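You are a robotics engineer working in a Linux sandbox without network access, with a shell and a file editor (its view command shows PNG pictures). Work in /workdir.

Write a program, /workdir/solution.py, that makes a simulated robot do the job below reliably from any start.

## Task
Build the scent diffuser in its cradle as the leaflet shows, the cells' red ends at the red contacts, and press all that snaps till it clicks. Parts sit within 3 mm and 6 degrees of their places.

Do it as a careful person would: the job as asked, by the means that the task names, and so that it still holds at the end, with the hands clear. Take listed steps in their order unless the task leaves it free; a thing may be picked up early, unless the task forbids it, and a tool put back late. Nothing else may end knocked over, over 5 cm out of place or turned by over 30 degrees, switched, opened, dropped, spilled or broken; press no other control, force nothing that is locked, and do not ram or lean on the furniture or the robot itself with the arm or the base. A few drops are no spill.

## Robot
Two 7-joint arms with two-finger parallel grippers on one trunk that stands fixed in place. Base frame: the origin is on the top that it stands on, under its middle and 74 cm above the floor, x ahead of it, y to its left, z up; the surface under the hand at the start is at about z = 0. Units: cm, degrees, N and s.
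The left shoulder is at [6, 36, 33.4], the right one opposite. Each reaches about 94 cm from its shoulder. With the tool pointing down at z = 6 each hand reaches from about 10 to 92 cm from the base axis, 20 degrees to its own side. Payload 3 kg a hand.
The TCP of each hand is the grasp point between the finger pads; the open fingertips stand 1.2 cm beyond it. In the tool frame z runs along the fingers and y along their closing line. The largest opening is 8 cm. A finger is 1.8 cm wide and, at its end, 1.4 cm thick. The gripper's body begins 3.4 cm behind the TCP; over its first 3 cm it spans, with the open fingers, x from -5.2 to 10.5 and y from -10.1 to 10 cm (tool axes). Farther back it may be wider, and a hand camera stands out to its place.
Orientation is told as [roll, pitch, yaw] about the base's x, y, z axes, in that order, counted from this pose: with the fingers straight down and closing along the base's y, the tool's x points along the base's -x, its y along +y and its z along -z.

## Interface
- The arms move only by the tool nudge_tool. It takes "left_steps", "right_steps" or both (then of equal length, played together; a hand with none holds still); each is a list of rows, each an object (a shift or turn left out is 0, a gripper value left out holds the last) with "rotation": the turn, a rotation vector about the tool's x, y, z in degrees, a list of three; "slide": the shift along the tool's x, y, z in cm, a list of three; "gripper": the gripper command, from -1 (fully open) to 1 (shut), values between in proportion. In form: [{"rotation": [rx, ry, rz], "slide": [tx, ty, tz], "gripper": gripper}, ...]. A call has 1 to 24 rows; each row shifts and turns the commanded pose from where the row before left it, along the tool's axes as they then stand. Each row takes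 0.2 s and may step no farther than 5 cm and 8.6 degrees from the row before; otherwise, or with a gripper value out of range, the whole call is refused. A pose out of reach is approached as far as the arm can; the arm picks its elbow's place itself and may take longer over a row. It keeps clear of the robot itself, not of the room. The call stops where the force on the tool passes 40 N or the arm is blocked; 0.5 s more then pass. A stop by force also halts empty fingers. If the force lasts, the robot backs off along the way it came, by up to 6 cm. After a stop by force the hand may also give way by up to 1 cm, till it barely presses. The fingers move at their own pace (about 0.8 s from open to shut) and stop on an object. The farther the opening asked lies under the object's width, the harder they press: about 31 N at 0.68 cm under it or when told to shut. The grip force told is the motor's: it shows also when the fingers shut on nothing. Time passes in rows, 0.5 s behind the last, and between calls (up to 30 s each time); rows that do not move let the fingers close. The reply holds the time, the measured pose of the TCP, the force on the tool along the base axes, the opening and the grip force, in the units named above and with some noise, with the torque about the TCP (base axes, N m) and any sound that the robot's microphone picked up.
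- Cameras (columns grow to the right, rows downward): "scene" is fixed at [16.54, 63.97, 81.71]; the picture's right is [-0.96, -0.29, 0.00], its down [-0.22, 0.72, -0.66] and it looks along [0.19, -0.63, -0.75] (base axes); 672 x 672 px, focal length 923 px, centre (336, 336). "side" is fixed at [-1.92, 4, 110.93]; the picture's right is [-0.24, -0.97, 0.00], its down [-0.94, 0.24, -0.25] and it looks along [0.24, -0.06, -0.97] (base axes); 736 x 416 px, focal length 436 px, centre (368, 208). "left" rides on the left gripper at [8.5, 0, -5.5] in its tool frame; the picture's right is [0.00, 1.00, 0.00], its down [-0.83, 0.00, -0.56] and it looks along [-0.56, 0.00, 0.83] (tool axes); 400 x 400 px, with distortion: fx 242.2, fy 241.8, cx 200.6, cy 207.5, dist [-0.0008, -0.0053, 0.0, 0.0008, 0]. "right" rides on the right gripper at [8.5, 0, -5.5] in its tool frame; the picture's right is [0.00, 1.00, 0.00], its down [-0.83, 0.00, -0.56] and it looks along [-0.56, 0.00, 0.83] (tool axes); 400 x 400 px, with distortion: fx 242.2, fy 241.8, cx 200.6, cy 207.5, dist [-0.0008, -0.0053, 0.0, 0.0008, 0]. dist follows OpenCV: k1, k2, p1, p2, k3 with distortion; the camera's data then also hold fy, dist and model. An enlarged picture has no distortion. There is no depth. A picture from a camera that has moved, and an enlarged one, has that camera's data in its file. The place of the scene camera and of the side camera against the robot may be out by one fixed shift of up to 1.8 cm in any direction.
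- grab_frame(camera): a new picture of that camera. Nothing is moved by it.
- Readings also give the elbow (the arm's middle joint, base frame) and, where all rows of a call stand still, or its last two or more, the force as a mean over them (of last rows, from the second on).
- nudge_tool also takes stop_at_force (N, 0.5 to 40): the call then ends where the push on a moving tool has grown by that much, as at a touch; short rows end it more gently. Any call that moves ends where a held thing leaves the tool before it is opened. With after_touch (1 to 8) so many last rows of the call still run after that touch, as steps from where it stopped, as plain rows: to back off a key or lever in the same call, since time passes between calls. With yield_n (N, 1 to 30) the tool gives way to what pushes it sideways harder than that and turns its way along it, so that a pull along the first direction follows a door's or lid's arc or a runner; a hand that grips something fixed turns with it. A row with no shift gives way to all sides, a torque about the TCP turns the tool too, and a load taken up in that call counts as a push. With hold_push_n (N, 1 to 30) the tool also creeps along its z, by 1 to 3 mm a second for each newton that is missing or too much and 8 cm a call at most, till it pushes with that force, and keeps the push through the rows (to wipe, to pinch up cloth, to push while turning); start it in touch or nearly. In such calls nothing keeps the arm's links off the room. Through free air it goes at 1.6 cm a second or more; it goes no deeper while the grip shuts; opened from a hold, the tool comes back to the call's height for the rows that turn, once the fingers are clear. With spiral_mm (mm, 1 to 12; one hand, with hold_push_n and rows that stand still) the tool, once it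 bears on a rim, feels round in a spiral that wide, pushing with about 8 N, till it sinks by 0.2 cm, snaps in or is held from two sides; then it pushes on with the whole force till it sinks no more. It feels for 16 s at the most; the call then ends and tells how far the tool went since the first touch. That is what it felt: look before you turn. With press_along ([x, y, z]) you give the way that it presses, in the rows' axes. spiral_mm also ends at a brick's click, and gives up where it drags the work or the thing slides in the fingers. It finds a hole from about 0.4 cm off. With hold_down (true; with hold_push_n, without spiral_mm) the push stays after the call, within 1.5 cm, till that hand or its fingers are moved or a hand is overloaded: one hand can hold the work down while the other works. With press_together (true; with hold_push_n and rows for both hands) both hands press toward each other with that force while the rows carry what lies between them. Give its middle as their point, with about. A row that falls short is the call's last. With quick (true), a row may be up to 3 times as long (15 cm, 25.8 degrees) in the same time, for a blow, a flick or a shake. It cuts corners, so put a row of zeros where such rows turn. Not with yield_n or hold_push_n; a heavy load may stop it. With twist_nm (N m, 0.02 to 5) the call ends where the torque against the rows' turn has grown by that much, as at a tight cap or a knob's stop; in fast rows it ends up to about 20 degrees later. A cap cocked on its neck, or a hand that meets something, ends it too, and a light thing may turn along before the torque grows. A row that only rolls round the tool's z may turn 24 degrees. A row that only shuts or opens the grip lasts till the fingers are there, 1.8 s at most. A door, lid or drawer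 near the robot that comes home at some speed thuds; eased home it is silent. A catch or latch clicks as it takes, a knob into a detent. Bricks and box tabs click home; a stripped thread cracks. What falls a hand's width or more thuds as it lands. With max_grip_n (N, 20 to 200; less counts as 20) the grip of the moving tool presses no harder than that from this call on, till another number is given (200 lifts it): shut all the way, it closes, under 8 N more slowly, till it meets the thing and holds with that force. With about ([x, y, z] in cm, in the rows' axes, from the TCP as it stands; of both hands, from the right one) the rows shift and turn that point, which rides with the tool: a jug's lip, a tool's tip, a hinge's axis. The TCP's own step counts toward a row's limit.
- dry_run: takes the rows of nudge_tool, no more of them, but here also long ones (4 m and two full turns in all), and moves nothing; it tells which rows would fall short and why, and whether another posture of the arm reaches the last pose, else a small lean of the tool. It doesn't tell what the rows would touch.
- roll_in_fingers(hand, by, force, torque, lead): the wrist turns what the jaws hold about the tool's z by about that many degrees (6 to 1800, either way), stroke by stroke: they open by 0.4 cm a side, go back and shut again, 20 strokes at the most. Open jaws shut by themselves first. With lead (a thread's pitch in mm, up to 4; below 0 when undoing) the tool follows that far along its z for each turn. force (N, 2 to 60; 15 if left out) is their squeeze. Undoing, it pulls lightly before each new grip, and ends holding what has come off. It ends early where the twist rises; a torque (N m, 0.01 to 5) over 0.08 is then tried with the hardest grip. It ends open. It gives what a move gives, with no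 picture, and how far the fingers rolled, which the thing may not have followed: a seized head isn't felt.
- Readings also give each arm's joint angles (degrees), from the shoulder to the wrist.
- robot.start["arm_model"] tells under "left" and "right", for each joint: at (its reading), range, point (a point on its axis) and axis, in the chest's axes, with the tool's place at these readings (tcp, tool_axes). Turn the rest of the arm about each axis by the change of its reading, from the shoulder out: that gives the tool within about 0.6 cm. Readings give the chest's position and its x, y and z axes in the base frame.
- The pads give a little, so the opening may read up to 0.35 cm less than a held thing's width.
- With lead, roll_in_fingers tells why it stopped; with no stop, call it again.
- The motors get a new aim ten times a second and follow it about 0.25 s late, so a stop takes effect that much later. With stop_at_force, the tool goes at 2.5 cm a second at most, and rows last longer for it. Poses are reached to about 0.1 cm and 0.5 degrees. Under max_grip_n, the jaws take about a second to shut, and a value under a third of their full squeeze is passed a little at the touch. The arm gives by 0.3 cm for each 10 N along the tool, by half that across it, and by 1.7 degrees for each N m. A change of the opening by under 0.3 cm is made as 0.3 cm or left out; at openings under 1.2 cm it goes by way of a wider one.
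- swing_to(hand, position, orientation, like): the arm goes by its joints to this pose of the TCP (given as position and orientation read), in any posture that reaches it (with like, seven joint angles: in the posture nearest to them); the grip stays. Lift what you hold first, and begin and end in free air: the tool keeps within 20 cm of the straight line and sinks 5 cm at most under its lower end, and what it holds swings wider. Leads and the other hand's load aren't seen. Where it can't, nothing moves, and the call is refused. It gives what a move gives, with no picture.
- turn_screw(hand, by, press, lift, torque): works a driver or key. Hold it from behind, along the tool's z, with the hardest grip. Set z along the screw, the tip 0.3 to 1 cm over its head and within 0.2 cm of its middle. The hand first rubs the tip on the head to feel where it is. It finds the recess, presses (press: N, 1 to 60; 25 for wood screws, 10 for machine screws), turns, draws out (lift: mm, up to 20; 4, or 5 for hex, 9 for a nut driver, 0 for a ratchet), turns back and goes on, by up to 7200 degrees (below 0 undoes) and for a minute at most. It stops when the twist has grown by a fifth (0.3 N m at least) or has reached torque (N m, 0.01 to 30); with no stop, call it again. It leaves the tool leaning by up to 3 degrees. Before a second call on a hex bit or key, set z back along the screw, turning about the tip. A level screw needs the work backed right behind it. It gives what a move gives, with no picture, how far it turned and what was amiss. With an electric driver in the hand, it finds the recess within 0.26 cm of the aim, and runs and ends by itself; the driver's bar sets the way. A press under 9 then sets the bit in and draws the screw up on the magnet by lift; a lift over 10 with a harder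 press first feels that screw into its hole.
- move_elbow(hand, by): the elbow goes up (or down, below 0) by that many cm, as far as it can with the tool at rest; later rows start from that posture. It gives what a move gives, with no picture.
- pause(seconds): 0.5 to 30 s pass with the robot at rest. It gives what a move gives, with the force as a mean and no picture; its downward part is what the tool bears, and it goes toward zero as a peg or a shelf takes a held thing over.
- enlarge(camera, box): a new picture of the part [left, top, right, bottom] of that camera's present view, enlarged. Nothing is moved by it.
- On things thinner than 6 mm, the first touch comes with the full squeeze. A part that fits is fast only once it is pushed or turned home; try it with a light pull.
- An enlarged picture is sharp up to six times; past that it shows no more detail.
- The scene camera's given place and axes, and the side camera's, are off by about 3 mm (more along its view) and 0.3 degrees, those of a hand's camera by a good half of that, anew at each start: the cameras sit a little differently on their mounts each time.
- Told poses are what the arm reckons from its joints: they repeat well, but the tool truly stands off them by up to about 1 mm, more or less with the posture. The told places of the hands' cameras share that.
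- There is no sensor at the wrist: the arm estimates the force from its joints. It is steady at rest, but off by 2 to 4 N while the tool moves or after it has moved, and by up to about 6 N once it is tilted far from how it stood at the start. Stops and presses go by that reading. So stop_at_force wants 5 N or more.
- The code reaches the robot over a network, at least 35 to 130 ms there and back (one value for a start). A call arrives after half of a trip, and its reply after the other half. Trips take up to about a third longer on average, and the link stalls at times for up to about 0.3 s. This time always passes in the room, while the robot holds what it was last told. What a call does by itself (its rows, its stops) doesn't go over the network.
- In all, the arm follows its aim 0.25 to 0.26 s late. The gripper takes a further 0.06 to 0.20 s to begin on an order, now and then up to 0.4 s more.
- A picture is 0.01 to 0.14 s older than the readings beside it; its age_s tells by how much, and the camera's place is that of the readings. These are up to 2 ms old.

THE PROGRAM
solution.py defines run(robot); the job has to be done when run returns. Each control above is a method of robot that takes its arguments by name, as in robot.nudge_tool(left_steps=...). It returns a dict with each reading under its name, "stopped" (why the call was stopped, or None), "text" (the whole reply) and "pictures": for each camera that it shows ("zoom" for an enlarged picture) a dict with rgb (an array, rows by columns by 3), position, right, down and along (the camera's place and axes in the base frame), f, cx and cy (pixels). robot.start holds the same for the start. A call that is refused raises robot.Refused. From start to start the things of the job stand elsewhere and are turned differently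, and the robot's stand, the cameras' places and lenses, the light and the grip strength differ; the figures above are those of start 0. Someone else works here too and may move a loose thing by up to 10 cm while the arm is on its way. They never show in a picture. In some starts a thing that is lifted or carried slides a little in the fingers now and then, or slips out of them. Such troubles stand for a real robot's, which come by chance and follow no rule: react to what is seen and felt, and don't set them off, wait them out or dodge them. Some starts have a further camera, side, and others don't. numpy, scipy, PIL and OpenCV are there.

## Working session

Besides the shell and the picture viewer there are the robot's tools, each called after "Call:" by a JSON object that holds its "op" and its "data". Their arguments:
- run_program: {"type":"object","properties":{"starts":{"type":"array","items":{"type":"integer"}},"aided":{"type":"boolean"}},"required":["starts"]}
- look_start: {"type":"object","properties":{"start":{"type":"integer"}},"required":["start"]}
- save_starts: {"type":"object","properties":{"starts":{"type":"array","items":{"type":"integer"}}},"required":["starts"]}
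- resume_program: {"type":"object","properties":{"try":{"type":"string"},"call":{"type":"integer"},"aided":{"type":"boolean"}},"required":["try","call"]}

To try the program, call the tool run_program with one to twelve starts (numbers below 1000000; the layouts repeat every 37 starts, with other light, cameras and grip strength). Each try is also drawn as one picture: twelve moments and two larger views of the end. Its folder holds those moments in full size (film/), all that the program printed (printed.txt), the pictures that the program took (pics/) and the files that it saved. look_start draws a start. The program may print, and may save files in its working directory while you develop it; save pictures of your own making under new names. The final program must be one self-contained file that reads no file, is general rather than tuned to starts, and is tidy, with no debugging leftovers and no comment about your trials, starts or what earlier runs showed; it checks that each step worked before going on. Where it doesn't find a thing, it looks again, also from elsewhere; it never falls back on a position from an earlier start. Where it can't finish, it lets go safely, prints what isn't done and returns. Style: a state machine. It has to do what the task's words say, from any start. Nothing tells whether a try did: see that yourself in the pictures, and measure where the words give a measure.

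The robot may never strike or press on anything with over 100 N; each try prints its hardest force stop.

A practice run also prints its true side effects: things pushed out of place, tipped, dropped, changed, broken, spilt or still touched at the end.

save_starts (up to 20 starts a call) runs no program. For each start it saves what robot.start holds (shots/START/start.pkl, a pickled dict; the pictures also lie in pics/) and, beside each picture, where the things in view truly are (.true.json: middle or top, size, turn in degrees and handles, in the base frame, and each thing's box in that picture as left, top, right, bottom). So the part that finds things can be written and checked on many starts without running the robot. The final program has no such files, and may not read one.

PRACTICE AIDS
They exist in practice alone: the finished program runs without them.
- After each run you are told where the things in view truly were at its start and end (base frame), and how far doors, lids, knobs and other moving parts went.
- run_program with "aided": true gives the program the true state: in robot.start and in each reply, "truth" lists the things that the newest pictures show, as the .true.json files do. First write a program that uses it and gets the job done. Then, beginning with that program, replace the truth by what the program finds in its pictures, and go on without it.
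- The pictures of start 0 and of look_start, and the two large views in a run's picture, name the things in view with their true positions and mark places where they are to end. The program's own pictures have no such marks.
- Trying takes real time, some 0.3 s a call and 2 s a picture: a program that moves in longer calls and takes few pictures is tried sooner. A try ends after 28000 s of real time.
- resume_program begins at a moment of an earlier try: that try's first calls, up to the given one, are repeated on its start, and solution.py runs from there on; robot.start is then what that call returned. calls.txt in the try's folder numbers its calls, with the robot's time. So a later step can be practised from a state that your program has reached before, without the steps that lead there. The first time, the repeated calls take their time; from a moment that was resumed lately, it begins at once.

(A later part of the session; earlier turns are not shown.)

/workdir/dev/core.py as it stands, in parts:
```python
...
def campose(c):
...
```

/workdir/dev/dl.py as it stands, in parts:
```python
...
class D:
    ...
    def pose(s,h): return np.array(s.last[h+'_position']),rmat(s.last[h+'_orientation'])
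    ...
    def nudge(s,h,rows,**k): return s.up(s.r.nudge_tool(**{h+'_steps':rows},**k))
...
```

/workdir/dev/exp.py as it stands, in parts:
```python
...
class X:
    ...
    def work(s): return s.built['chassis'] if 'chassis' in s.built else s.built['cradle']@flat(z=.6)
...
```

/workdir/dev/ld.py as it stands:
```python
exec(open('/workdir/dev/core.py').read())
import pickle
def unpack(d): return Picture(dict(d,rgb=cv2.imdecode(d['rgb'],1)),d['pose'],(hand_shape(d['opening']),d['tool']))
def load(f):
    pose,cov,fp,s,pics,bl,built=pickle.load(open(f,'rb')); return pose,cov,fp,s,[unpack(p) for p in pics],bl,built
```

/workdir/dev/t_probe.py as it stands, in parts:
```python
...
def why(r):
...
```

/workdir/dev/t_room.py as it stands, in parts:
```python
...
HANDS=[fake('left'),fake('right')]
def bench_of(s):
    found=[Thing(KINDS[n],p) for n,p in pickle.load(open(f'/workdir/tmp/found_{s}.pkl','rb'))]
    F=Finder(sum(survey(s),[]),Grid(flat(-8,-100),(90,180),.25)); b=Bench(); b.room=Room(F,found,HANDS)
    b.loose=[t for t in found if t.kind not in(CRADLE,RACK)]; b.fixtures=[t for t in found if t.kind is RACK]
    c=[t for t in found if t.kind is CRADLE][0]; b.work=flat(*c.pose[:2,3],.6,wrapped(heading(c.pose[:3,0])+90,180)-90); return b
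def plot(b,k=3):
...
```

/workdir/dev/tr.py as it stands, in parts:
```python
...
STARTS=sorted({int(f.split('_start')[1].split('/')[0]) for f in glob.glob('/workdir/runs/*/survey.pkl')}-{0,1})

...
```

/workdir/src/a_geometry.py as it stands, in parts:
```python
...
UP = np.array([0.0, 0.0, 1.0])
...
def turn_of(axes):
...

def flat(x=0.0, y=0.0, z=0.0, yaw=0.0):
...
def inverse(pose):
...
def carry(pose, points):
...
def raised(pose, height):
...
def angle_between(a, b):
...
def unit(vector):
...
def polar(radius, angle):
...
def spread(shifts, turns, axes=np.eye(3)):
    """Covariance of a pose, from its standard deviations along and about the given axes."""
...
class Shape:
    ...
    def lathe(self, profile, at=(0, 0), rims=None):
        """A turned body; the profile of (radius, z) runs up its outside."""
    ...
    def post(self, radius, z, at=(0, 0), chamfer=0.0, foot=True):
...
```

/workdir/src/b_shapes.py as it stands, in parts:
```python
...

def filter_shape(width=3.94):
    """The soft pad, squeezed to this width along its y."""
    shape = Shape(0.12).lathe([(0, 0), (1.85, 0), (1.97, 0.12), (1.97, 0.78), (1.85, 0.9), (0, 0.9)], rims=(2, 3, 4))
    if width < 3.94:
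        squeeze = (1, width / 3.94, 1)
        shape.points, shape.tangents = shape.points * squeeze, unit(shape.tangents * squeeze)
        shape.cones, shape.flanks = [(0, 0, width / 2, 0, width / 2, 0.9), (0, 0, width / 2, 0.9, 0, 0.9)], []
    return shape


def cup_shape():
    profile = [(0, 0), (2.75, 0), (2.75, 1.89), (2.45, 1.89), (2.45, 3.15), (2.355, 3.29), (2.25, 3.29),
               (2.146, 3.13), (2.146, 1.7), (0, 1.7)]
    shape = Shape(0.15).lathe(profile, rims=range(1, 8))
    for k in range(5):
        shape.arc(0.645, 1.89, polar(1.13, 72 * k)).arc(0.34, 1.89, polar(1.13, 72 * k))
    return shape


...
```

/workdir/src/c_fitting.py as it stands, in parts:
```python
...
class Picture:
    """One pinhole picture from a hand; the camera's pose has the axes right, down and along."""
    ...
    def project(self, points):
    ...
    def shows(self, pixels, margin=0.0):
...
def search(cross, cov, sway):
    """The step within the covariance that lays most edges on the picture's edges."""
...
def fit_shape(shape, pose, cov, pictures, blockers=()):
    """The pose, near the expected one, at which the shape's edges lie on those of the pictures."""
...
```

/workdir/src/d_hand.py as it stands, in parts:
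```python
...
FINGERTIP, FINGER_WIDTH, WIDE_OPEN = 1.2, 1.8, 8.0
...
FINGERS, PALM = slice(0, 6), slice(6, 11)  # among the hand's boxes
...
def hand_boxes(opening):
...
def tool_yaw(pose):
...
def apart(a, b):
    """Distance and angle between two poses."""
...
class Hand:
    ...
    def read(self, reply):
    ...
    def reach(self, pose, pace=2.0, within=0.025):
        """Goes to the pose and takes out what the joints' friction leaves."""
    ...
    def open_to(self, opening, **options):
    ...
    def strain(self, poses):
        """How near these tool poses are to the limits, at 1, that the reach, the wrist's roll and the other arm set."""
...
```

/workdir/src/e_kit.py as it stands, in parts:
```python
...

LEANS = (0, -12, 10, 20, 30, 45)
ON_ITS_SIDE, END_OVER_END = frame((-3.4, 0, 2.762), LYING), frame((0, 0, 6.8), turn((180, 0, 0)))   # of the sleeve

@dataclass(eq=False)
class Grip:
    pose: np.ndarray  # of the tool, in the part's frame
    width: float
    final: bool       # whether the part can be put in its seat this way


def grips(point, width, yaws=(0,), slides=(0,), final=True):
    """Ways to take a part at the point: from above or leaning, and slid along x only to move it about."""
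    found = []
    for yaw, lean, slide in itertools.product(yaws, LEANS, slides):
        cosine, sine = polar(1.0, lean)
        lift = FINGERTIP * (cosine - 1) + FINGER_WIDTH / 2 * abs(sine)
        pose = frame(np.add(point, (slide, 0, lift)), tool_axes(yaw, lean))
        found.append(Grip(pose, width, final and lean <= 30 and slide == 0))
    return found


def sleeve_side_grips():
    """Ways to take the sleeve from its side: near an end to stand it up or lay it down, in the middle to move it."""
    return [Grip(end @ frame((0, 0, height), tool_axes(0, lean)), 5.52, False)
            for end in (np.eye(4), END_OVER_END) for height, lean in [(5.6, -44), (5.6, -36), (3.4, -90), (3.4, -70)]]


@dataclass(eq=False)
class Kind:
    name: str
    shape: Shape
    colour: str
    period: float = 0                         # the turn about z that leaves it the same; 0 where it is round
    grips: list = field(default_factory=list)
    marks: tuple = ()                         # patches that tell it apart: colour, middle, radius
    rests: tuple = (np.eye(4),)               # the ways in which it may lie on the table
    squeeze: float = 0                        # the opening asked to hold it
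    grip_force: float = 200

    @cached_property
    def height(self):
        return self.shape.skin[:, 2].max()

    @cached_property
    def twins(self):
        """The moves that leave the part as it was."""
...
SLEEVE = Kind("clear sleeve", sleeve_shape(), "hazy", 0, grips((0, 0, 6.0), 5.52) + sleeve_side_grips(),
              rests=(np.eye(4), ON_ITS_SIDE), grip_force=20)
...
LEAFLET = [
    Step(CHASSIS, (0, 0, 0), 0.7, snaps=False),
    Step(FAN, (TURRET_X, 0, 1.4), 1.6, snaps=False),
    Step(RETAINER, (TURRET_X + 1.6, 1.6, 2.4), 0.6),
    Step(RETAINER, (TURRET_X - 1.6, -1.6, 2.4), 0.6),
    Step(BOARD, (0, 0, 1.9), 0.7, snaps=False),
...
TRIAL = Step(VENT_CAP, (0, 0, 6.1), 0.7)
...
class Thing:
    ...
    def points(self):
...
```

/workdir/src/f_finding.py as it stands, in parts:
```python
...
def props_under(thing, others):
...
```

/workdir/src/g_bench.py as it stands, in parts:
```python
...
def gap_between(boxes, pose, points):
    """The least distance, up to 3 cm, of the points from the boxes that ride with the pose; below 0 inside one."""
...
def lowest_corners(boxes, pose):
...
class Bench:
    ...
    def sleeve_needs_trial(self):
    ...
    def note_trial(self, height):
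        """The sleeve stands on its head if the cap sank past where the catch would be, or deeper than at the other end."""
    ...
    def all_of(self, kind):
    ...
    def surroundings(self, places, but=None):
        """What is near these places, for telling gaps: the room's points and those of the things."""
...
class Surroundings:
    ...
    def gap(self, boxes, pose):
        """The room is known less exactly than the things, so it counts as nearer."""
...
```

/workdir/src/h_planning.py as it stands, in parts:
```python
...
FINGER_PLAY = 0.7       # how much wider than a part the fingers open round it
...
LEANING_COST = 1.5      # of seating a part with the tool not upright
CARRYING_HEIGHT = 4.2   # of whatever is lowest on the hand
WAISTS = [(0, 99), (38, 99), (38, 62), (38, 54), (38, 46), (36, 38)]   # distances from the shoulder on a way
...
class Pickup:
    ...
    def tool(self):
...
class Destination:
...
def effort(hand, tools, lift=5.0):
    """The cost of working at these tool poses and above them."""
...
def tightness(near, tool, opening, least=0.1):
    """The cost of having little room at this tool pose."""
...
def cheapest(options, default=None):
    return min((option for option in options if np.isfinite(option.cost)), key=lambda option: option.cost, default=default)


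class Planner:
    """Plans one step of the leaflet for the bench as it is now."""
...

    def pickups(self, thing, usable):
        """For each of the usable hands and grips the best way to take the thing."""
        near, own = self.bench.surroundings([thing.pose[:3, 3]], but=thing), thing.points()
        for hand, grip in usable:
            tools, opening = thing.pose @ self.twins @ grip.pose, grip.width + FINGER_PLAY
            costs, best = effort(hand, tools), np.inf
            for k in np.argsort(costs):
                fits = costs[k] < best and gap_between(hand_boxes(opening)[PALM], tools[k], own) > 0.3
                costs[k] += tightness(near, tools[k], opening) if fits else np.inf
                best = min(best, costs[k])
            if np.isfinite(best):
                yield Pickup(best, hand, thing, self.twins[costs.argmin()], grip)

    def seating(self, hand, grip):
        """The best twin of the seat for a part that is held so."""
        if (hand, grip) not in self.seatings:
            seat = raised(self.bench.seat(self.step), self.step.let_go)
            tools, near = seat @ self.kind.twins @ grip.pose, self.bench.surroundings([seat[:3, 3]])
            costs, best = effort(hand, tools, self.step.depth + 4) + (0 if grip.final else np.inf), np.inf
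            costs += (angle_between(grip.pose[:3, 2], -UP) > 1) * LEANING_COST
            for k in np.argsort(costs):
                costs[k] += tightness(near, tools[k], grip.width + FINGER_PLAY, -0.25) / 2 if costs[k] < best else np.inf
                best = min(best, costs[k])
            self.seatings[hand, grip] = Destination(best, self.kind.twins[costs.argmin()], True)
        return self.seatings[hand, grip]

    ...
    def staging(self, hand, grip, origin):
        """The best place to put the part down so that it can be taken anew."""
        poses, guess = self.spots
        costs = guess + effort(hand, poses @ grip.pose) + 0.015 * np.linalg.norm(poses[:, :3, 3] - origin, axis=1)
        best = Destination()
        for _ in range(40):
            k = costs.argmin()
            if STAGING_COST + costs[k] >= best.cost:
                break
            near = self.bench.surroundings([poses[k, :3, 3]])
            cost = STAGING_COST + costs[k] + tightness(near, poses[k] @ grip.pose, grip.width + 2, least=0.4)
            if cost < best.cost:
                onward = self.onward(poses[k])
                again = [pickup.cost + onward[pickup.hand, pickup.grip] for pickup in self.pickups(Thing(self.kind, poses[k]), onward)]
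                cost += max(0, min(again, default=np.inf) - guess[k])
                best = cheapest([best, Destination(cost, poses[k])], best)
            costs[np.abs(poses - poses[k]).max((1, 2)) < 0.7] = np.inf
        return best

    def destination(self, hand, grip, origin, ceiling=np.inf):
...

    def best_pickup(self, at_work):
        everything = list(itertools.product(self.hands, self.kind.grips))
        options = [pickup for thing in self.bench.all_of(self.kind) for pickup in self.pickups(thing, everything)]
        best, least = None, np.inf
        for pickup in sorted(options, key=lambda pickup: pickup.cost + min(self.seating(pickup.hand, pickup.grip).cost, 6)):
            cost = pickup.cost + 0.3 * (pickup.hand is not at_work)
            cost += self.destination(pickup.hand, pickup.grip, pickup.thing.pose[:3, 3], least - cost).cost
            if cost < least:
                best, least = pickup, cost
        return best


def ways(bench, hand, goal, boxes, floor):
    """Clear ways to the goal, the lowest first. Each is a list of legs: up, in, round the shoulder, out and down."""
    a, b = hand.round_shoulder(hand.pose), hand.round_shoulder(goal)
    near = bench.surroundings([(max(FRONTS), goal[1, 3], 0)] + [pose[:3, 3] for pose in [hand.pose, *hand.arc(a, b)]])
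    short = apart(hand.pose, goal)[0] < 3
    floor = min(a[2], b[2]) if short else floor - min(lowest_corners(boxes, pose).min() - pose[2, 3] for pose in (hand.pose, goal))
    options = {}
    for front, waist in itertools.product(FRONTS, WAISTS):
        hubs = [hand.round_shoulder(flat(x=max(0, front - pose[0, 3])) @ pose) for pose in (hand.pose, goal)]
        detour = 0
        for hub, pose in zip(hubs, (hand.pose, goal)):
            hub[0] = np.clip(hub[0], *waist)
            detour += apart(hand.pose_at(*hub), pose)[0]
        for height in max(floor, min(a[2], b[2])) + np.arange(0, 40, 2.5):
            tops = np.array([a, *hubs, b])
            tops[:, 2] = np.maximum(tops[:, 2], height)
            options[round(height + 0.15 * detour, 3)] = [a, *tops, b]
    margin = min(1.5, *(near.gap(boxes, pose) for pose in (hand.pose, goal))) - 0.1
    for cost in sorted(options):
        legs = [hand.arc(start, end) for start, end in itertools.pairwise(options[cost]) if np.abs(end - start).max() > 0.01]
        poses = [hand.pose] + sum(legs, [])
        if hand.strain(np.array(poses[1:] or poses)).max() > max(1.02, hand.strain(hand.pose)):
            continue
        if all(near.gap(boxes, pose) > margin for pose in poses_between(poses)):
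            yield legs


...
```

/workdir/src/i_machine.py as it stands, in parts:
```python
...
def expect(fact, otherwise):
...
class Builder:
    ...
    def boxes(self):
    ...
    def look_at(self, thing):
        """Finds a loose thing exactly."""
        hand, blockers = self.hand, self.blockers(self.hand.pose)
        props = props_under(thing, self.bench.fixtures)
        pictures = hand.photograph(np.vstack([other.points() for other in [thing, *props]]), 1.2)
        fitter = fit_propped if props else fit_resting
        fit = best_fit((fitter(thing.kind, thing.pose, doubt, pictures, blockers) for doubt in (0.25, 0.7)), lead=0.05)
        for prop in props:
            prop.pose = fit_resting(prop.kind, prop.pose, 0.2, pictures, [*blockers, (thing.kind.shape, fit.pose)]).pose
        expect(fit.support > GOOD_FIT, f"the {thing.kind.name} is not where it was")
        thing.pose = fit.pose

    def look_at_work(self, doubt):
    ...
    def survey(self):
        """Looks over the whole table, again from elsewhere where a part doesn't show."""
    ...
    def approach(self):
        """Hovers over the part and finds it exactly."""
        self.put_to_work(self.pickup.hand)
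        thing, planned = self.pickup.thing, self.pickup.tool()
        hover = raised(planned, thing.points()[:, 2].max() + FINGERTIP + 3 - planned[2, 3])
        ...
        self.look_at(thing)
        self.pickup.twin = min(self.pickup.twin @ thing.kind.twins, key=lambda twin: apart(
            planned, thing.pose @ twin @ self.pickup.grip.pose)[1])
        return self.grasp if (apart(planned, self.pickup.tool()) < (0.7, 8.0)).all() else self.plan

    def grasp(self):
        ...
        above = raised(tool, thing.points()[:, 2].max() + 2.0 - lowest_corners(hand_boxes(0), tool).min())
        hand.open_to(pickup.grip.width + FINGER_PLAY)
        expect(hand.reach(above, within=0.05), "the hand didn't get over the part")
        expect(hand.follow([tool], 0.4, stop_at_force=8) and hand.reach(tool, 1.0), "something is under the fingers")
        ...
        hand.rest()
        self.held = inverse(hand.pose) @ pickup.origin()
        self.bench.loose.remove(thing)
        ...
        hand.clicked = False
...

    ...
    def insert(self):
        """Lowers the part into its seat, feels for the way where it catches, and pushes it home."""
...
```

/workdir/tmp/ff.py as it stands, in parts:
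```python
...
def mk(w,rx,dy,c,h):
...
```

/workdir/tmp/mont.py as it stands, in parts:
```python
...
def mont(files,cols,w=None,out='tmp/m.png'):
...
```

View /workdir/tmp/m.png

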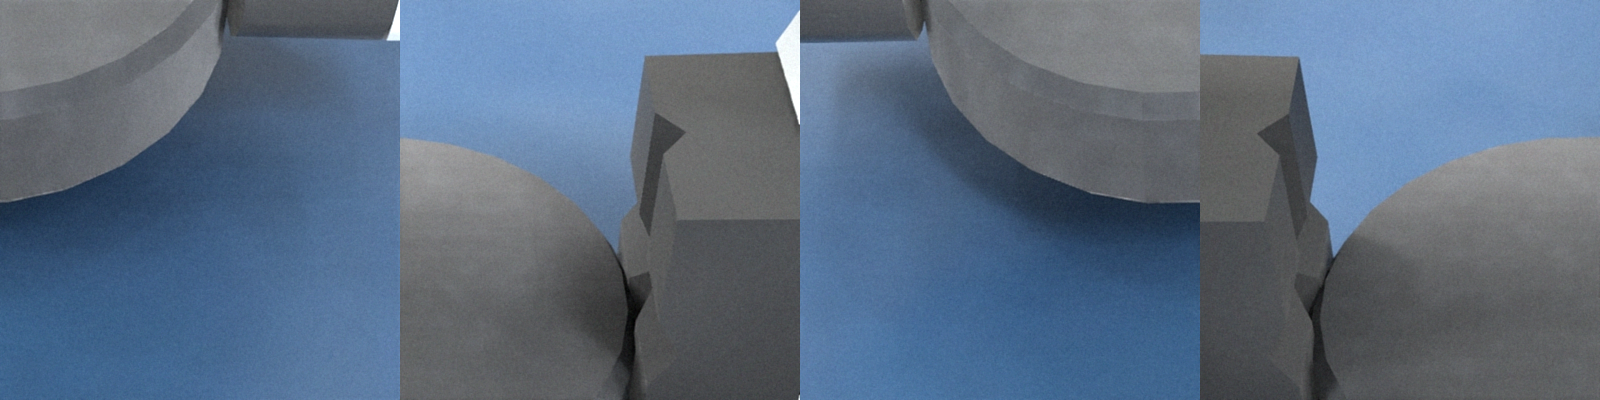

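```bash
cd /workdir && cat > tmp/ff2.py <<'E'
exec(open('/workdir/tmp/ff.py').read().split('for P in')[0])
for P in itertools.product((1.97,2.02,2.07,2.12),(0.08,.16,.24),(.12,.16),(.9,.95)):
    F=[];Z=[]
    for d in D:
        T=d[4][0].hand[1]; p=d[2].copy(); p[2,3]=T[2,3]-1.7
        F.append(fit_shape(mk(2*abs(d[4][0].hand[0].boxes[0][:,1]).min(),*P),p,spread((.1,.06,.04),(.5,.7,.01),T[:3,:3]),d[4],[d[4][0].hand])); Z.append(F[-1].pose[2,3]-p[2,3])
    R.append((round(np.mean([f.support for f in F]),3),round(min(f.support for f in F),2),*P,np.mean(Z).round(2),np.std(Z).round(2)))
for x in sorted(R)[::-1][:6]: print(*x)
E
python tmp/ff2.py
```

```text
0.538 0.46 2.07 0.16 0.12 0.9 -0.06 0.11
0.536 0.39 2.02 0.16 0.12 0.9 -0.06 0.11
0.496 0.37 2.12 0.16 0.12 0.9 -0.04 0.08
0.477 0.34 2.12 0.24 0.12 0.9 -0.1 0.04
0.469 0.42 2.07 0.08 0.12 0.9 0.03 0.11
0.463 0.35 1.97 0.08 0.12 0.9 -0.01 0.04
```

```bash
cd /workdir && python - <<'E'
s=open('src/b_shapes.py').read()
a=s[s.index('def filter_shape'):s.index('def cup_shape')]
s=s.replace(a,'''def filter_shape(opening=8.0):
    """The soft pad, between fingers that are this far open along its y."""
    shape = Shape(0.12).lathe([(0, 0), (1.85, 0), (1.97, 0.12), (1.97, 0.78), (1.85, 0.9), (0, 0.9)], rims=(2, 3, 4))
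    share = (opening + 0.16) / 3.94
    if share < 1:
        stretch, half = (share ** -0.5, share, 1), opening / 2
        shape.points, shape.tangents = shape.points * stretch, unit(shape.tangents * stretch)
        shape.cones, shape.flanks = [(0, 0, half, 0, half, 0.9), (0, 0, half, 0.9, 0, 0.9)], []
    return shape


''')
open('src/b_shapes.py','w').write(s)
s=open('dev/t_room.py').read()
s=s.replace("pickle.load(open(f'/workdir/tmp/found_{s}.pkl','rb'))]","pickle.load(open((sorted(glob.glob(f'/workdir/runs/*_start{s}/found0.pkl')) or [f'/workdir/tmp/found_{s}.pkl'])[-1],'rb'))]")
open('dev/t_room.py','w').write(s)
E
cat > dev/t_plan.py <<'E'
from t_room import *
def sim(s,make=bench_of):
    b=make(s); at=None; out=[]; t0=time.time(); worst=0
    for main in LEAFLET:
        txt=''; odd=False
        for k in range(9):
            step=TRIAL if main.kind is SLEEVE and b.sleeve_needs_trial() else main
            p=Planner(b,HANDS,step).best_pickup(at)
            if p is None: txt+='NONE'; odd=True; b.loose.remove(b.all_of(main.kind)[0]); d=Destination(0,np.eye(4),True); break
            at=p.hand; b.loose.remove(p.thing); d=Planner(b,HANDS,step).destination(p.hand,p.grip,p.thing.pose[:3,3]); lean=angle_between(p.tool()[:3,2],-UP)
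            txt+=('T' if step is TRIAL else '')+f'{p.hand.side[0]}{p.cost:.0f}'+(f'/{lean:.0f}d' if lean>3 else '')+(f'>{d.cost:.0f}' if d.seat else f'~,')
            odd|=p.cost>4 or d.seat and d.cost>3
            if d.seat and step is TRIAL: b.loose.append(p.thing); b.note_trial(.11*len(b.sleeve_trials)); txt+=','; continue
            if d.seat: break
            b.loose.append(Thing(step.kind,d.pose))
        else: txt+='LOOP'; odd=True; d=Destination(0,np.eye(4),True); b.loose.remove(b.all_of(main.kind)[0])
        b.built.append(Thing(main.kind,flat(*main.seat)@d.pose))
        if odd or (main.kind is SLEEVE and k!=6): out.append(main.kind.name.split()[-1][:4]+':'+txt)
    return f'{s} ({b.work[0,3]:.0f},{b.work[1,3]:.0f}) {time.time()-t0:.0f}s '+' '.join(out)
if __name__=='__main__':
    from multiprocessing import Pool
    cv2.setNumThreads(1)
    with Pool(2) as P: print('\n'.join(P.map(sim,[int(a) for a in sys.argv[1:]] or STARTS,1)))
E
cd dev && timeout 570 python t_plan.py; python - <<'E'
import pickle,json,glob
A=pickle.load(open('/workdir/tmp/allt.pkl','rb')); print({t['name'] for v in A.values() for t in v})
print(glob.glob('/workdir/tmp/*crad*'))
E
```

```text
39 (25,4) 17s cup:NONE slee:l1/46d~,Tr0>0,r1/44d~,r2/54d~,Tr0>0,r0>0
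40 (30,-46) 10s chas:l0~,r1/20d>3 cell:r2/30d>4 cell:r0~,l0/12d>5 hatc:NONE slee:r1/46d~,Tr0>0,r1/44d~,r1/46d~,Tr0>0,r0/10d>2
41 (29,-6) 8s slee:r2/54d~,Tr0>0,r1/44d>inf
42 (30,-36) 8s cell:r1/30d>3 slee:r3/54d~,Tr0>0,r1/44d~,r1/46d~,Tr0>0,r0/20d>2
43 (30,-16) 12s 
44 (29,-6) 10s slee:l2/46d~,Tl0>0,l1/44d~,r2/46d~,Tr0>0,r0>0
45 (29,14) 10s slee:l1/46d~,Tl0>0,l1/44d~,r2/46d~,Tr0>0,r0>0
46 (30,-6) 10s slee:r2/54d~,Tr0>0,r1/44d~,r1/46d~,Tr0>0,r0>0
47 (30,-26) 7s reta:r0/12d>6 cap:NONE slee:r0~,r1/46d~,Tr0>0,NONE
49 (30,14) 10s chas:NONE cell:l4/20d>2 slee:r1/46d~,Tr0>0,r1/44d~,r1/46d~,Tr0>0,r0>0
52 (30,-6) 14s 
57 (29,-36) 7s fan:NONE cell:l1/16d>4 cap:l0/10d>3 slee:r1/46d~,Tr0>0,r1/44d~,r1/46d~,Tr0>0,r0/20d>2
58 (30,14) 10s chas:l6/30d>2 cell:NONE
60 (30,4) 11s cell:l6/27d~,r0>0 slee:r1/46d~,Tr0>0,r1/44d~,r1/46d~,Tr0>0,r0>0
65 (25,9) 9s reta:NONE hatc:NONE pad:NONE slee:r1/46d~,Tr0>0,r1/44d~,r2/46d~,Tr0>0,r0>0
66 (30,14) 12s boar:l7/45d~,l0>1 slee:r1/46d~,Tr0>0,r1/44d~,r1/46d~,Tr0>0,r0>0
{'battery hatch', 'turret cup', 'battery cell', 'filter pad', 'diffuser chassis', 'diffuser cover', 'small fan', 'clear sleeve', 'fan retainer', 'green key cap', 'circuit board', 'scented tube bundle', 'red key cap', 'speed knob'}
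[]
```

```bash
cd /workdir && cat > tmp/pr.py <<'E'
exec(open("/workdir/tmp/pp.py").read().rsplit("if __name__",1)[0])
B=hand_boxes(8.)
def gaps(boxes,T,P):
    l=carry(inverse(T),P); o=np.maximum(boxes[:,0]-l[:,None],l[:,None]-boxes[:,1]); return (np.linalg.norm(np.maximum(o,0),axis=2)+np.minimum(o.max(2),0))
short=np.array([float(re.search(r'short by ([\d.]+)',d[5])[1]) if l!='ok' else 0 for d,l in zip(D,lab)])
# closest approach of accepted poses, and contact points of refused last rows, in the pedestal's frame
skin=lambda bx:np.vstack([np.array(list(itertools.product(*[np.linspace(a,b,2+int((b-a)/1.5)) for a,b in zip(*q)]))) for q in bx])
PARTS={'fingers':skin(B[:6]),'palm':skin(B[6:9]),'wrist':Shape().post(5,(-24,-10.5)).skin[::6],'camera':skin(B[10:])}
for name,P in PARTS.items():
    M=np.full((5,8),99.)
    for t,s,l in zip(T,S,lab):
        if l!='ok': continue
        for h in (0,4,7):
          for y in (36,-36):
            q=carry(raised(t,h),P)-(6,y,0); r=np.hypot(q[:,0],q[:,1]); a=np.minimum(np.abs(np.degrees(np.arctan2(q[:,1],q[:,0])))//25,4).astype(int); z=np.clip(q[:,2]//4,0,7).astype(int)
            np.minimum.at(M,(a,z),r)
    print(name); print(M.round(1))
E
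python tmp/pr.py
```

```text
fingers
[[12.4 11.1 11.1 10.5 10.5 11.  99.  99. ]
 [13.1 12.2 11.6 10.6 10.6 10.6 99.  99. ]
 [11.4 10.4 10.4 10.1 10.1 10.7 99.  99. ]
 [11.7 11.6 11.5 10.2 10.2 10.9 99.  99. ]
 [11.8 11.8 11.8 12.4 13.6 14.2 99.  99. ]]
palm
[[10.3 10.1  8.8  8.8  7.2  7.2  7.2  7.2]
 [13.   9.5  9.5  9.4  7.   7.   7.   7. ]
 [11.2  9.1  9.1  9.1  7.2  7.2  7.2  7.2]
 [11.4  9.   9.   9.   9.1  9.6 10.8 11.6]
 [17.5 10.6  9.   9.   9.   9.  10.7 11.8]]
wrist
[[99.  15.4 13.3 11.9 11.3 10.7 10.2 10.2]
 [99.  16.4 13.5 12.1 11.1 10.2  9.7  9.5]
 [99.  17.5 15.2 12.6 11.1 10.8 10.1  9.7]
 [99.  20.  15.2 12.7 12.7 12.7 12.6 12.6]
 [99.  25.9 20.4 12.9 12.9 12.9 13.1 13.1]]
camera
[[25.   9.9  9.5  8.7  8.7  8.7  8.8  8.8]
 [19.1  9.1  9.1  7.6  7.6  7.6  8.   8. ]
 [12.4 10.4 10.2 10.1  8.1  7.5  7.5  7.5]
 [16.  12.2 10.  10.  10.2 10.2 10.2 10.2]
 [99.  15.2 11.6 10.7 10.7 11.6 12.7 12.7]]
```

```bash
cd /workdir && sed -i 's/^PEDESTAL = .*/PEDESTAL = Shape().lathe([(8.3, 0), (8.3, 13), (6.6, 17), (6.6, 30)]).skin[::4]   # as far as the robot keeps off an arm'"'"'s foot/' src/g_bench.py && cd dev && cat > t_none.py <<'E'
from t_room import *
def upto(s,i):
    b=bench_of(s)
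    for step in LEAFLET[:i]:
        c=b.all_of(step.kind); p=Planner(b,HANDS,step).best_pickup(None); b.loose.remove(p.thing if p else c[0]); b.built.append(Thing(step.kind,flat(*step.seat)))
    return b
def why(s,i):
    b=upto(s,i); step=LEAFLET[i]; P=Planner(b,HANDS,step); t=b.all_of(step.kind)[0]
    print(s,step.kind.name,t.pose[:3,3].round(1),turn_of(t.pose[:3,:3]).round(),'seatings',[(float(a),*c) for a,*c in sorted((round(P.seating(h,g).cost,1),h.side[0],round(angle_between(g.pose[:3,2],-UP))) for h in HANDS for g in step.kind.grips if g.final)[:3]])
    near=b.surroundings([t.pose[:3,3]],but=t); R=[]
    for g in step.kind.grips:
        for tw in step.kind.twins:
            T=t.pose@tw@g.pose; B=hand_boxes(g.width+.7); st=min(max(h.strain(T),h.strain(raised(T,5))) for h in HANDS)
            if st<1.1: R.append((round(min(near.gap(B,T)-.1,10*(1-st)),2),'things',round(gap_between(B,T,near.things),2),'room',round(gap_between(B,T,near.room),2),'palm',round(lowest_corners(B,T)[PALM].min(),1),'strain',round(float(st),2),round(tool_yaw(T)),round(angle_between(T[:3,2],-UP)),g.pose[0,3].round(1),g.width))
    for r in sorted(R)[::-1][:2]: print('   ',*r)
    im=plot(b,7); c=np.array([(125-t.pose[1,3])*7,(105-t.pose[0,3])*7]); cv2.circle(im,tuple(c.astype(int)),3,(255,0,255),-1); return cv2.getRectSubPix(im,(330,330),tuple(map(float,c)))
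if __name__=='__main__':
    mont([why(*a) for a in eval(sys.argv[1])],4,330)
E
timeout 570 python t_plan.py | grep -E "NONE|inf|LOOP" | cut -c1-150
```

```text
40 (30,-46) 8s chas:l0~,r1/20d>3 cell:r2/30d>4 cell:r0~,l0/12d>5 hatc:NONE slee:r1/46d~,Tr0>0,r1/44d~,r1/46d~,Tr0>0,r0/10d>2
41 (29,-6) 7s slee:r2/54d~,Tr0>0,r1/44d>inf
47 (30,-26) 6s reta:r0/12d>6 cap:NONE slee:r0~,r1/46d~,Tr0>0,NONE
57 (29,-36) 7s fan:NONE cell:l1/16d>4 cap:l0/10d>3 slee:r1/46d~,Tr0>0,r1/44d~,r1/46d~,Tr0>0,r0/20d>2
58 (30,14) 11s chas:l6/30d>2 cell:NONE
65 (25,9) 11s reta:NONE hatc:l7/45d~,r0>0 pad:NONE slee:r1/46d~,Tr0>0,r1/44d~,r2/46d~,Tr0>0,r0>0
```

```bash
cd /workdir/dev && python t_none.py "[(40,8),(47,9),(47,10),(57,1),(58,6),(65,3),(65,12)]"
```

```text
40 battery hatch [ 16.8 -49.6   0. ] [ 0.  0. 24.] seatings [(2.4, 'r', 20), (2.4, 'r', 30), (3.4, 'l', 12)]
    -0.25 things -0.15 room 1.9 palm 4.2 strain 0.93 -66 30 0.0 2.7
    -0.45 things 0.3 room 0.15 palm 2.5 strain 0.97 24 45 0.0 1.19
47 red key cap [ 27.2 -40.1  -0. ] [-0.  0.  0.] seatings [(1.5, 'l', 0), (2.0, 'l', 12), (2.4, 'r', 30)]
    1.32 things 1.46 room 3.0 palm 1.8 strain 0.87 -90 45 0.0 1.4
    0.93 things 1.03 room 3.0 palm 1.8 strain 0.77 -75 45 0.0 1.4
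47 green key cap [ 20.2 -28.5  -0. ] [0. 0. 0.] seatings [(1.0, 'l', 0), (2.2, 'l', 12), (2.2, 'l', 20)]
    -0.09 things 0.06 room 1.04 palm 4.1 strain 1.01 -15 20 0.0 1.4
    -0.65 things -0.36 room -0.05 palm 4.1 strain 1.05 -30 20 0.0 1.4
57 fan [ 19.3 -35.8   0. ] [ 0.  0. 74.] seatings [(2.4, 'r', 30), (2.5, 'r', 20), (3.6, 'l', 12)]
    -0.22 things -0.12 room 0.74 palm 1.8 strain 0.86 -16 45 0.0 4.0
    -1.83 things 1.14 room -1.23 palm 3.5 strain 0.98 -16 30 0.0 4.0
58 cell [51.9 28.9  0.4] [ -3.  -3. -91.] seatings [(0.5, 'r', 0), (1.9, 'r', 12), (2.3, 'l', 20)]
    -0.09 things 0.01 room 3.0 palm 4.0 strain 0.43 -1 13 0.0 5.0
    -0.09 things 0.01 room 1.78 palm 4.5 strain 0.33 -1 4 0.0 5.0
65 fan retainer [60.  35.1  0. ] [-0. -0. -0.] seatings [(0.2, 'r', 0), (0.4, 'l', 0), (1.8, 'l', 10)]
    -1.52 things 3.0 room -0.92 palm 1.8 strain 0.99 -225 45 0.0 1.2
    -1.84 things 3.0 room -1.24 palm 3.5 strain 1.09 -225 30 0.0 1.2
65 filter pad [ 13.3 -25.2  -0. ] [ 0. -0.  0.] seatings [(0.2, 'r', 0), (0.3, 'l', 0), (1.8, 'l', 10)]
    -0.07 things 3.0 room 0.53 palm 2.1 strain 0.87 -255 45 0.0 4.0
    -0.11 things -0.01 room 0.52 palm 2.1 strain 0.87 60 45 0.0 4.0
```

View /workdir/tmp/m.png

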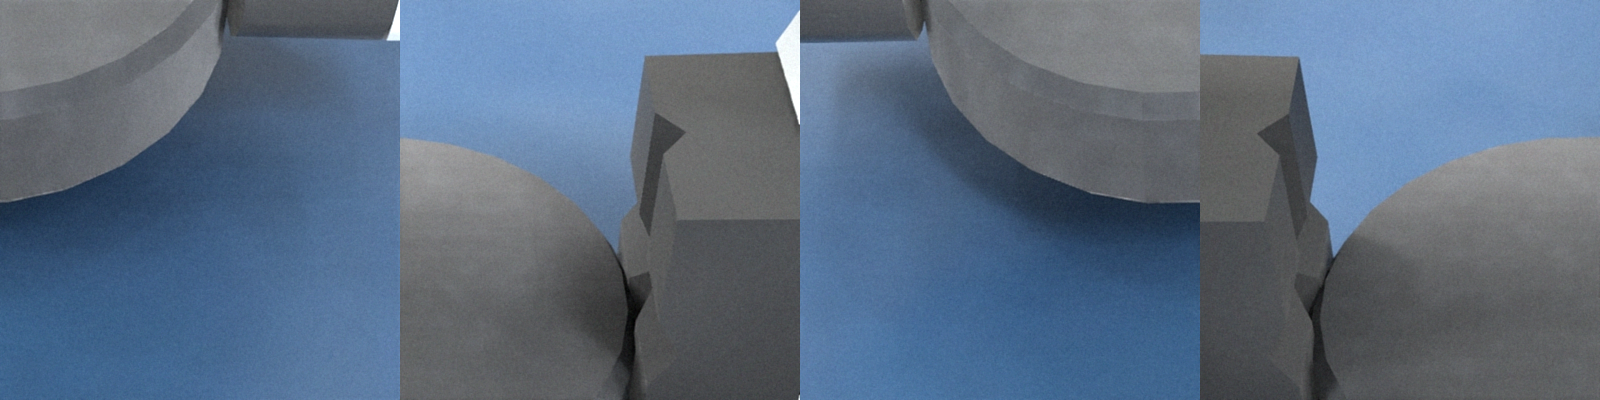

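```bash
cd /workdir && cat tmp/mont.py; ls -t tmp/*.png tmp/*.jpg | head -2; cp $(ls -t tmp/*.png tmp/*.jpg | head -1) tmp/latest.tmp; python -c "
import cv2; cv2.imwrite('tmp/m.png',cv2.imread('tmp/latest.tmp'))"
```

```text
import sys,cv2,numpy as np,os
def mont(files,cols,w=None,out='tmp/m.png'):
    ims=[cv2.imread(f) if isinstance(f,str) else f for f in files]
    ims=[i if i is not None else np.zeros((10,10,3),np.uint8) for i in ims]
    if w: ims=[cv2.resize(i,(w,int(i.shape[0]*w/i.shape[1])),interpolation=cv2.INTER_AREA if w<i.shape[1] else cv2.INTER_CUBIC) for i in ims]
    H=max(i.shape[0] for i in ims);W=max(i.shape[1] for i in ims)
    rows=(len(ims)+cols-1)//cols
    M=np.zeros((rows*H,cols*W,3),np.uint8)
    for k,i in enumerate(ims):
        M[k//cols*H:k//cols*H+i.shape[0],k%cols*W:k%cols*W+i.shape[1]]=i
    cv2.imwrite(out,M)
if __name__=='__main__':
    mont(sys.argv[3:],int(sys.argv[1]),int(sys.argv[2]) or None)
tmp/m.png
tmp/o.pngls: cannot access 'tmp/*.jpg': No such file or directory
ls: cannot access 'tmp/*.jpg': No such file or directory
```

View /workdir/tmp/m.png

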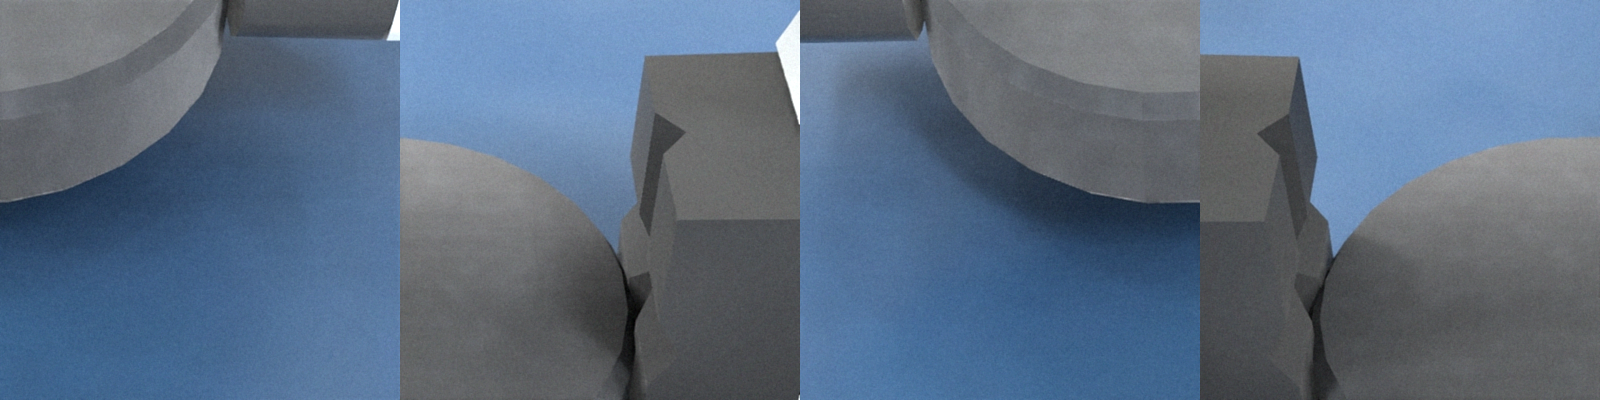

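```bash
cd /workdir && sed -i "s#out='tmp/m.png'#out='/workdir/tmp/m.png'#" tmp/mont.py && python dev/t_none.py "[(40,8),(47,10),(57,1),(58,6),(65,3),(65,12)]" >/dev/null; sed -i 's/,4,330)/,3,400)/' dev/t_none.py
```

```text
(no output)
```

View /workdir/tmp/m.png

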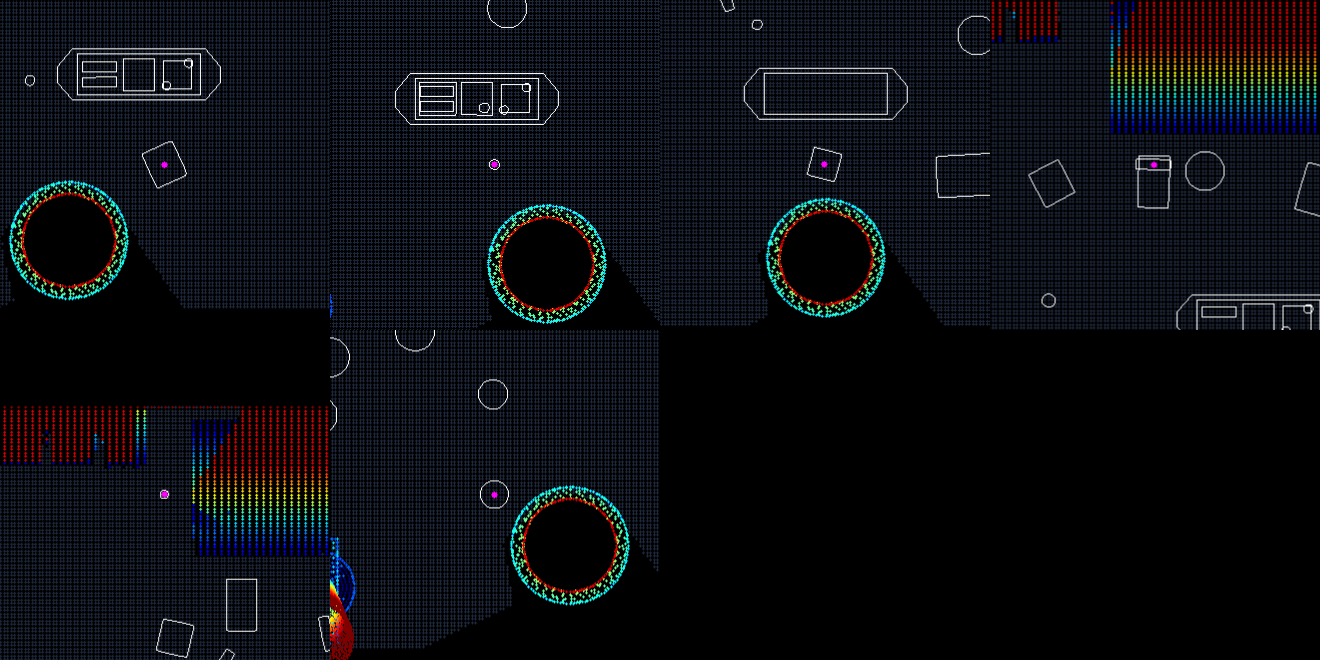

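```bash
cd /workdir && cat > dev/sub.py <<'E'
def sub(f,*pairs):
    f='/workdir/'+f; s=open(f).read()
    for a,b in zip(pairs[::2],pairs[1::2]):
        assert s.count(a)==1,(f,a,s.count(a)); s=s.replace(a,b)
    open(f,'w').write(s)
def between(f,a,b):
    s=open('/workdir/'+f).read(); i=s.index(a); return s[i:s.index(b,i)]
E
python - <<'E'
import sys; sys.path.insert(0,'dev')
from sub import *
f='src/h_planning.py'
sub('src/e_kit.py','LEANS = (0, -12, 10, 20, 30, 45)','LEANS = (0, -16, -8, 8, 15, 22, 30, 38, 46)')
sub(f,between(f,'@dataclass\nclass Pickup','@dataclass\nclass Destination'),'''@dataclass
class Nudge:
    """How far the tool may stand off a grip, since the closing fingers draw the part into it."""
    aside: float = 0
    skew: float = 0
    play: float = FINGER_PLAY

    def cost(self):
        return abs(self.aside) / 2 + abs(self.skew) / 15 + 3 * (FINGER_PLAY - self.play)

    def opening(self, width):
        cosine, sine = polar(1.0, abs(self.skew))
        return (width + 1.5 * FINGER_WIDTH * sine) / cosine + 2 * abs(self.aside) + self.play

    def applied(self, tools):
        turned = flat(yaw=self.skew) @ tools
        turned[..., 3] = tools[..., 3]
        return turned @ flat(y=self.aside)


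PLAIN = [Nudge()]
NARROW = PLAIN + [Nudge(play=0.4)]
NUDGES = NARROW + [Nudge(aside, skew) for aside in range(-3, 4) for skew in range(-24, 25, 8) if aside or skew]


@dataclass
class Pickup:
    cost: float
    hand: Hand
    thing: Thing
    twin: np.ndarray
    grip: Grip
    nudge: Nudge

    def origin(self):
        return self.thing.pose @ self.twin

    def tool(self):
        return self.nudge.applied(self.origin() @ self.grip.pose)

    def opening(self):
        return self.nudge.opening(self.grip.width)


''',between(f,'    def pickups(','    def seating('),'''    def pickups(self, thing, usable, nudges=PLAIN):
        """For each of the usable hands and grips the best way to take the thing."""
        near, own = self.bench.surroundings([thing.pose[:3, 3]], but=thing), thing.points()
        for hand, grip in usable:
            fitting = [nudge for nudge in nudges if nudge.opening(grip.width) < WIDE_OPEN]
            tools = np.array([nudge.applied(thing.pose @ self.twins @ grip.pose) for nudge in fitting])
            costs, best = effort(hand, tools) + [[nudge.cost()] for nudge in fitting], None
            for n, k in zip(*np.unravel_index(np.argsort(costs, axis=None), costs.shape)):
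                if costs[n, k] >= (best.cost if best else np.inf):
                    break
                cost = costs[n, k] + tightness(near, tools[n, k], fitting[n].opening(grip.width))
                if np.isfinite(cost) and fitting[n].aside:
                    cost += tightness(near, tools[n, k], grip.width) / 2
                if np.isfinite(cost) and gap_between(hand_boxes(grip.width)[PALM], tools[n, k], own) > 0.3:
                    best = cheapest([best, Pickup(cost, hand, thing, self.twins[k], grip, fitting[n])])
            if best:
                yield best

''','(option for option in options if np.isfinite(option.cost))','(option for option in options if option and np.isfinite(option.cost))',
between(f,'    def best_pickup(','def ways('),'''    def best_of(self, options, at_work):
        """The pickup that costs least with all that has to follow it."""
        best, least = None, np.inf
        for pickup in sorted(options, key=lambda pickup: pickup.cost + min(self.seating(pickup.hand, pickup.grip).cost, 6)):
            cost = pickup.cost + 0.3 * (pickup.hand is not at_work)
            if cost < least:
                cost += self.destination(pickup.hand, pickup.grip, pickup.thing.pose[:3, 3], least - cost).cost
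            if cost < least:
                best, least = pickup, cost
        return best

    def best_pickup(self, at_work):
        """Nudges are tried only where no plain grip is easy."""
        things, everything = self.bench.all_of(self.kind), list(itertools.product(self.hands, self.kind.grips))
        best = self.best_of([pickup for thing in things for pickup in self.pickups(thing, everything)], at_work)
        if best and best.cost < AWKWARD:
            return best
        return self.best_of([pickup for thing in things for pickup in self.pickups(
            thing, everything, NARROW if props_under(thing, self.bench.fixtures) else NUDGES)], at_work)


''','CARRYING_HEIGHT = 4.2 ','AWKWARD = 4.0           # the cost from which a pickup counts as hard\nCARRYING_HEIGHT = 4.2 ',
'for _ in range(40):','for _ in range(200):',"costs[np.abs(poses - poses[k]).max((1, 2)) < 0.7] = np.inf","costs[np.abs(poses - poses[k]).max((1, 2)) < 0.7] = np.inf")
sub('src/i_machine.py','''        hand.open_to(pickup.grip.width + FINGER_PLAY)
        expect(hand.reach(above''','''        hand.open_to(pickup.opening())
        expect(hand.reach(above''','self.held = inverse(hand.pose) @ pickup.origin()','self.held = inverse(hand.pose) @ tool @ inverse(pickup.grip.pose)',
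'''        self.pickup.twin = min(self.pickup.twin @ thing.kind.twins, key=lambda twin: apart(
            planned, thing.pose @ twin @ self.pickup.grip.pose)[1])
''','',
'''        thing.pose = fit.pose
''','''        thing.pose = min(fit.pose @ thing.kind.twins, key=lambda pose: apart(pose, thing.pose)[1])
''')
sub('dev/t_plan.py',"+(f'>{d.cost:.0f}' if d.seat","+(f'n{p.nudge.aside},{p.nudge.skew}' if p.nudge.cost() else '')+(f'>{d.cost:.0f}' if d.seat","odd|=p.cost>4 or d.seat and d.cost>3","odd|=p.cost>4 or p.nudge.cost()>0 or d.seat and d.cost>4","if odd or (main.kind is SLEEVE and k!=6)","if odd or (main.kind is SLEEVE and k>5)")
E
timeout 575 python dev/t_plan.py | cut -c1-200
```

```text
39 (25,4) 25s 
40 (30,-46) 14s cell:r0~,l0/8d>5 hatc:r5/30dn-2,0>2
41 (29,-6) 15s 
42 (30,-36) 11s 
43 (30,-16) 16s slee:r0~,r1/46d~,Tr0>0,r1/44d~,r2/46d~,Tr0>0,l0>0
44 (29,-6) 15s 
45 (29,14) 15s 
46 (30,-6) 15s 
47 (30,-26) 26s cap:l7/22dn2,-24>2 slee:r0~,r1/46d~,Tr0>0,r1/36d~,r1/46d~,Tr0>0,l0>1
49 (30,14) 16s 
52 (30,-6) 19s slee:r0~,r1/46d~,Tr0>0,r1/44d~,r2/46d~,Tr0>0,r0>0
57 (29,-36) 10s fan:NONE
58 (30,14) 20s chas:r4/30dn0,16>3 cell:l5/4dn0,0~,r0>1 slee:r0~,r1/46d~,Tr0>0,r1/44d~,l1/46d~,Tl0>0,l0>0
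60 (30,4) 19s chas:r3/30dn0,-8>2 cell:l6/27d~,r0>0
65 (25,9) 37s reta:NONE pad:l3/46dn-1,0~,l0>0
66 (30,14) 19s 
```

```bash
cd /workdir && python - <<'E'
import sys; sys.path.insert(0,'dev')
from sub import *
sub('dev/t_none.py',"""        for tw in step.kind.twins:
            T=t.pose@tw@g.pose; B=hand_boxes(g.width+.7);""","""        for tw,nu in itertools.product(step.kind.twins[::1 if step.kind.period else 2],NUDGES):
            if nu.opening(g.width)>8: continue
            T=nu.applied(t.pose@tw@g.pose); B=hand_boxes(nu.opening(g.width));""","g.pose[0,3].round(1),g.width))","g.pose[0,3].round(1),g.width,nu.aside,nu.skew,'box',int(np.argmin([near.gap(b[None],T) for b in B]))))","if st<1.1:","if st<1.02 and near.gap(B,T)>-1.5:","[::-1][:2]","[::-1][:4]")
E
python dev/t_none.py "[(57,1),(65,3)]"; python - <<'E'
import sys; sys.path.insert(0,'/workdir/dev')
from t_room import *
V=survey(65); P=np.array([[60,35.1,0.]]); ims=[]
for v in V:
    for p in v:
        u=p.project(P)[0][0]
        if p.shows(u,20): ims.append(np.clip(p.rgb[::-1,::-1,::-1]*1.5,0,255).astype(np.uint8))
S=pickle.load(open('/workdir/shots/28/start.pkl','rb'))['pictures']
for c in S:
    if c in('scene','side'): d=S[c]; p=Picture(d,campose(d),None); u=p.project(P)[0][0]; ims.append(cv2.getRectSubPix(d['rgb'][:,:,::-1].copy(),(240,240),tuple(map(float,u))))
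mont(ims[:5],5,320)
E
```

```text
57 fan [ 19.3 -35.8   0. ] [ 0.  0. 74.] seatings [(2.4, 'r', 22), (2.4, 'r', 30), (3.1, 'r', 15)]
    -0.19 things -0.09 room 0.81 palm 1.7 strain 0.94 50 46 0.0 4.0 0 -24 box 7
    -0.22 things -0.12 room 0.95 palm 1.7 strain 0.84 -8 46 0.0 4.0 0 8 box 8
    -0.25 things -0.15 room 0.45 palm 1.7 strain 0.87 -24 46 0.0 4.0 -1 -8 box 7
    -0.28 things -0.18 room 0.7 palm 1.7 strain 0.85 -16 46 0.0 4.0 -1 0 box 8
65 fan retainer [60.  35.1  0. ] [-0. -0. -0.] seatings [(0.2, 'r', 0), (0.4, 'l', 0), (1.7, 'r', 8)]
    -0.97 things 3.0 room -0.37 palm 1.7 strain 0.99 -224 46 0.0 1.2 1 16 box 10
    -1.04 things 3.0 room -0.44 palm 1.7 strain 0.97 -226 46 0.0 1.2 1 -16 box 7
    -1.15 things 3.0 room -0.55 palm 1.7 strain 0.9 -240 46 0.0 1.2 3 0 box 7
    -1.16 things 3.0 room -0.56 palm 4.5 strain 0.37 -96 8 0.0 1.2 -2 24 box 7
```

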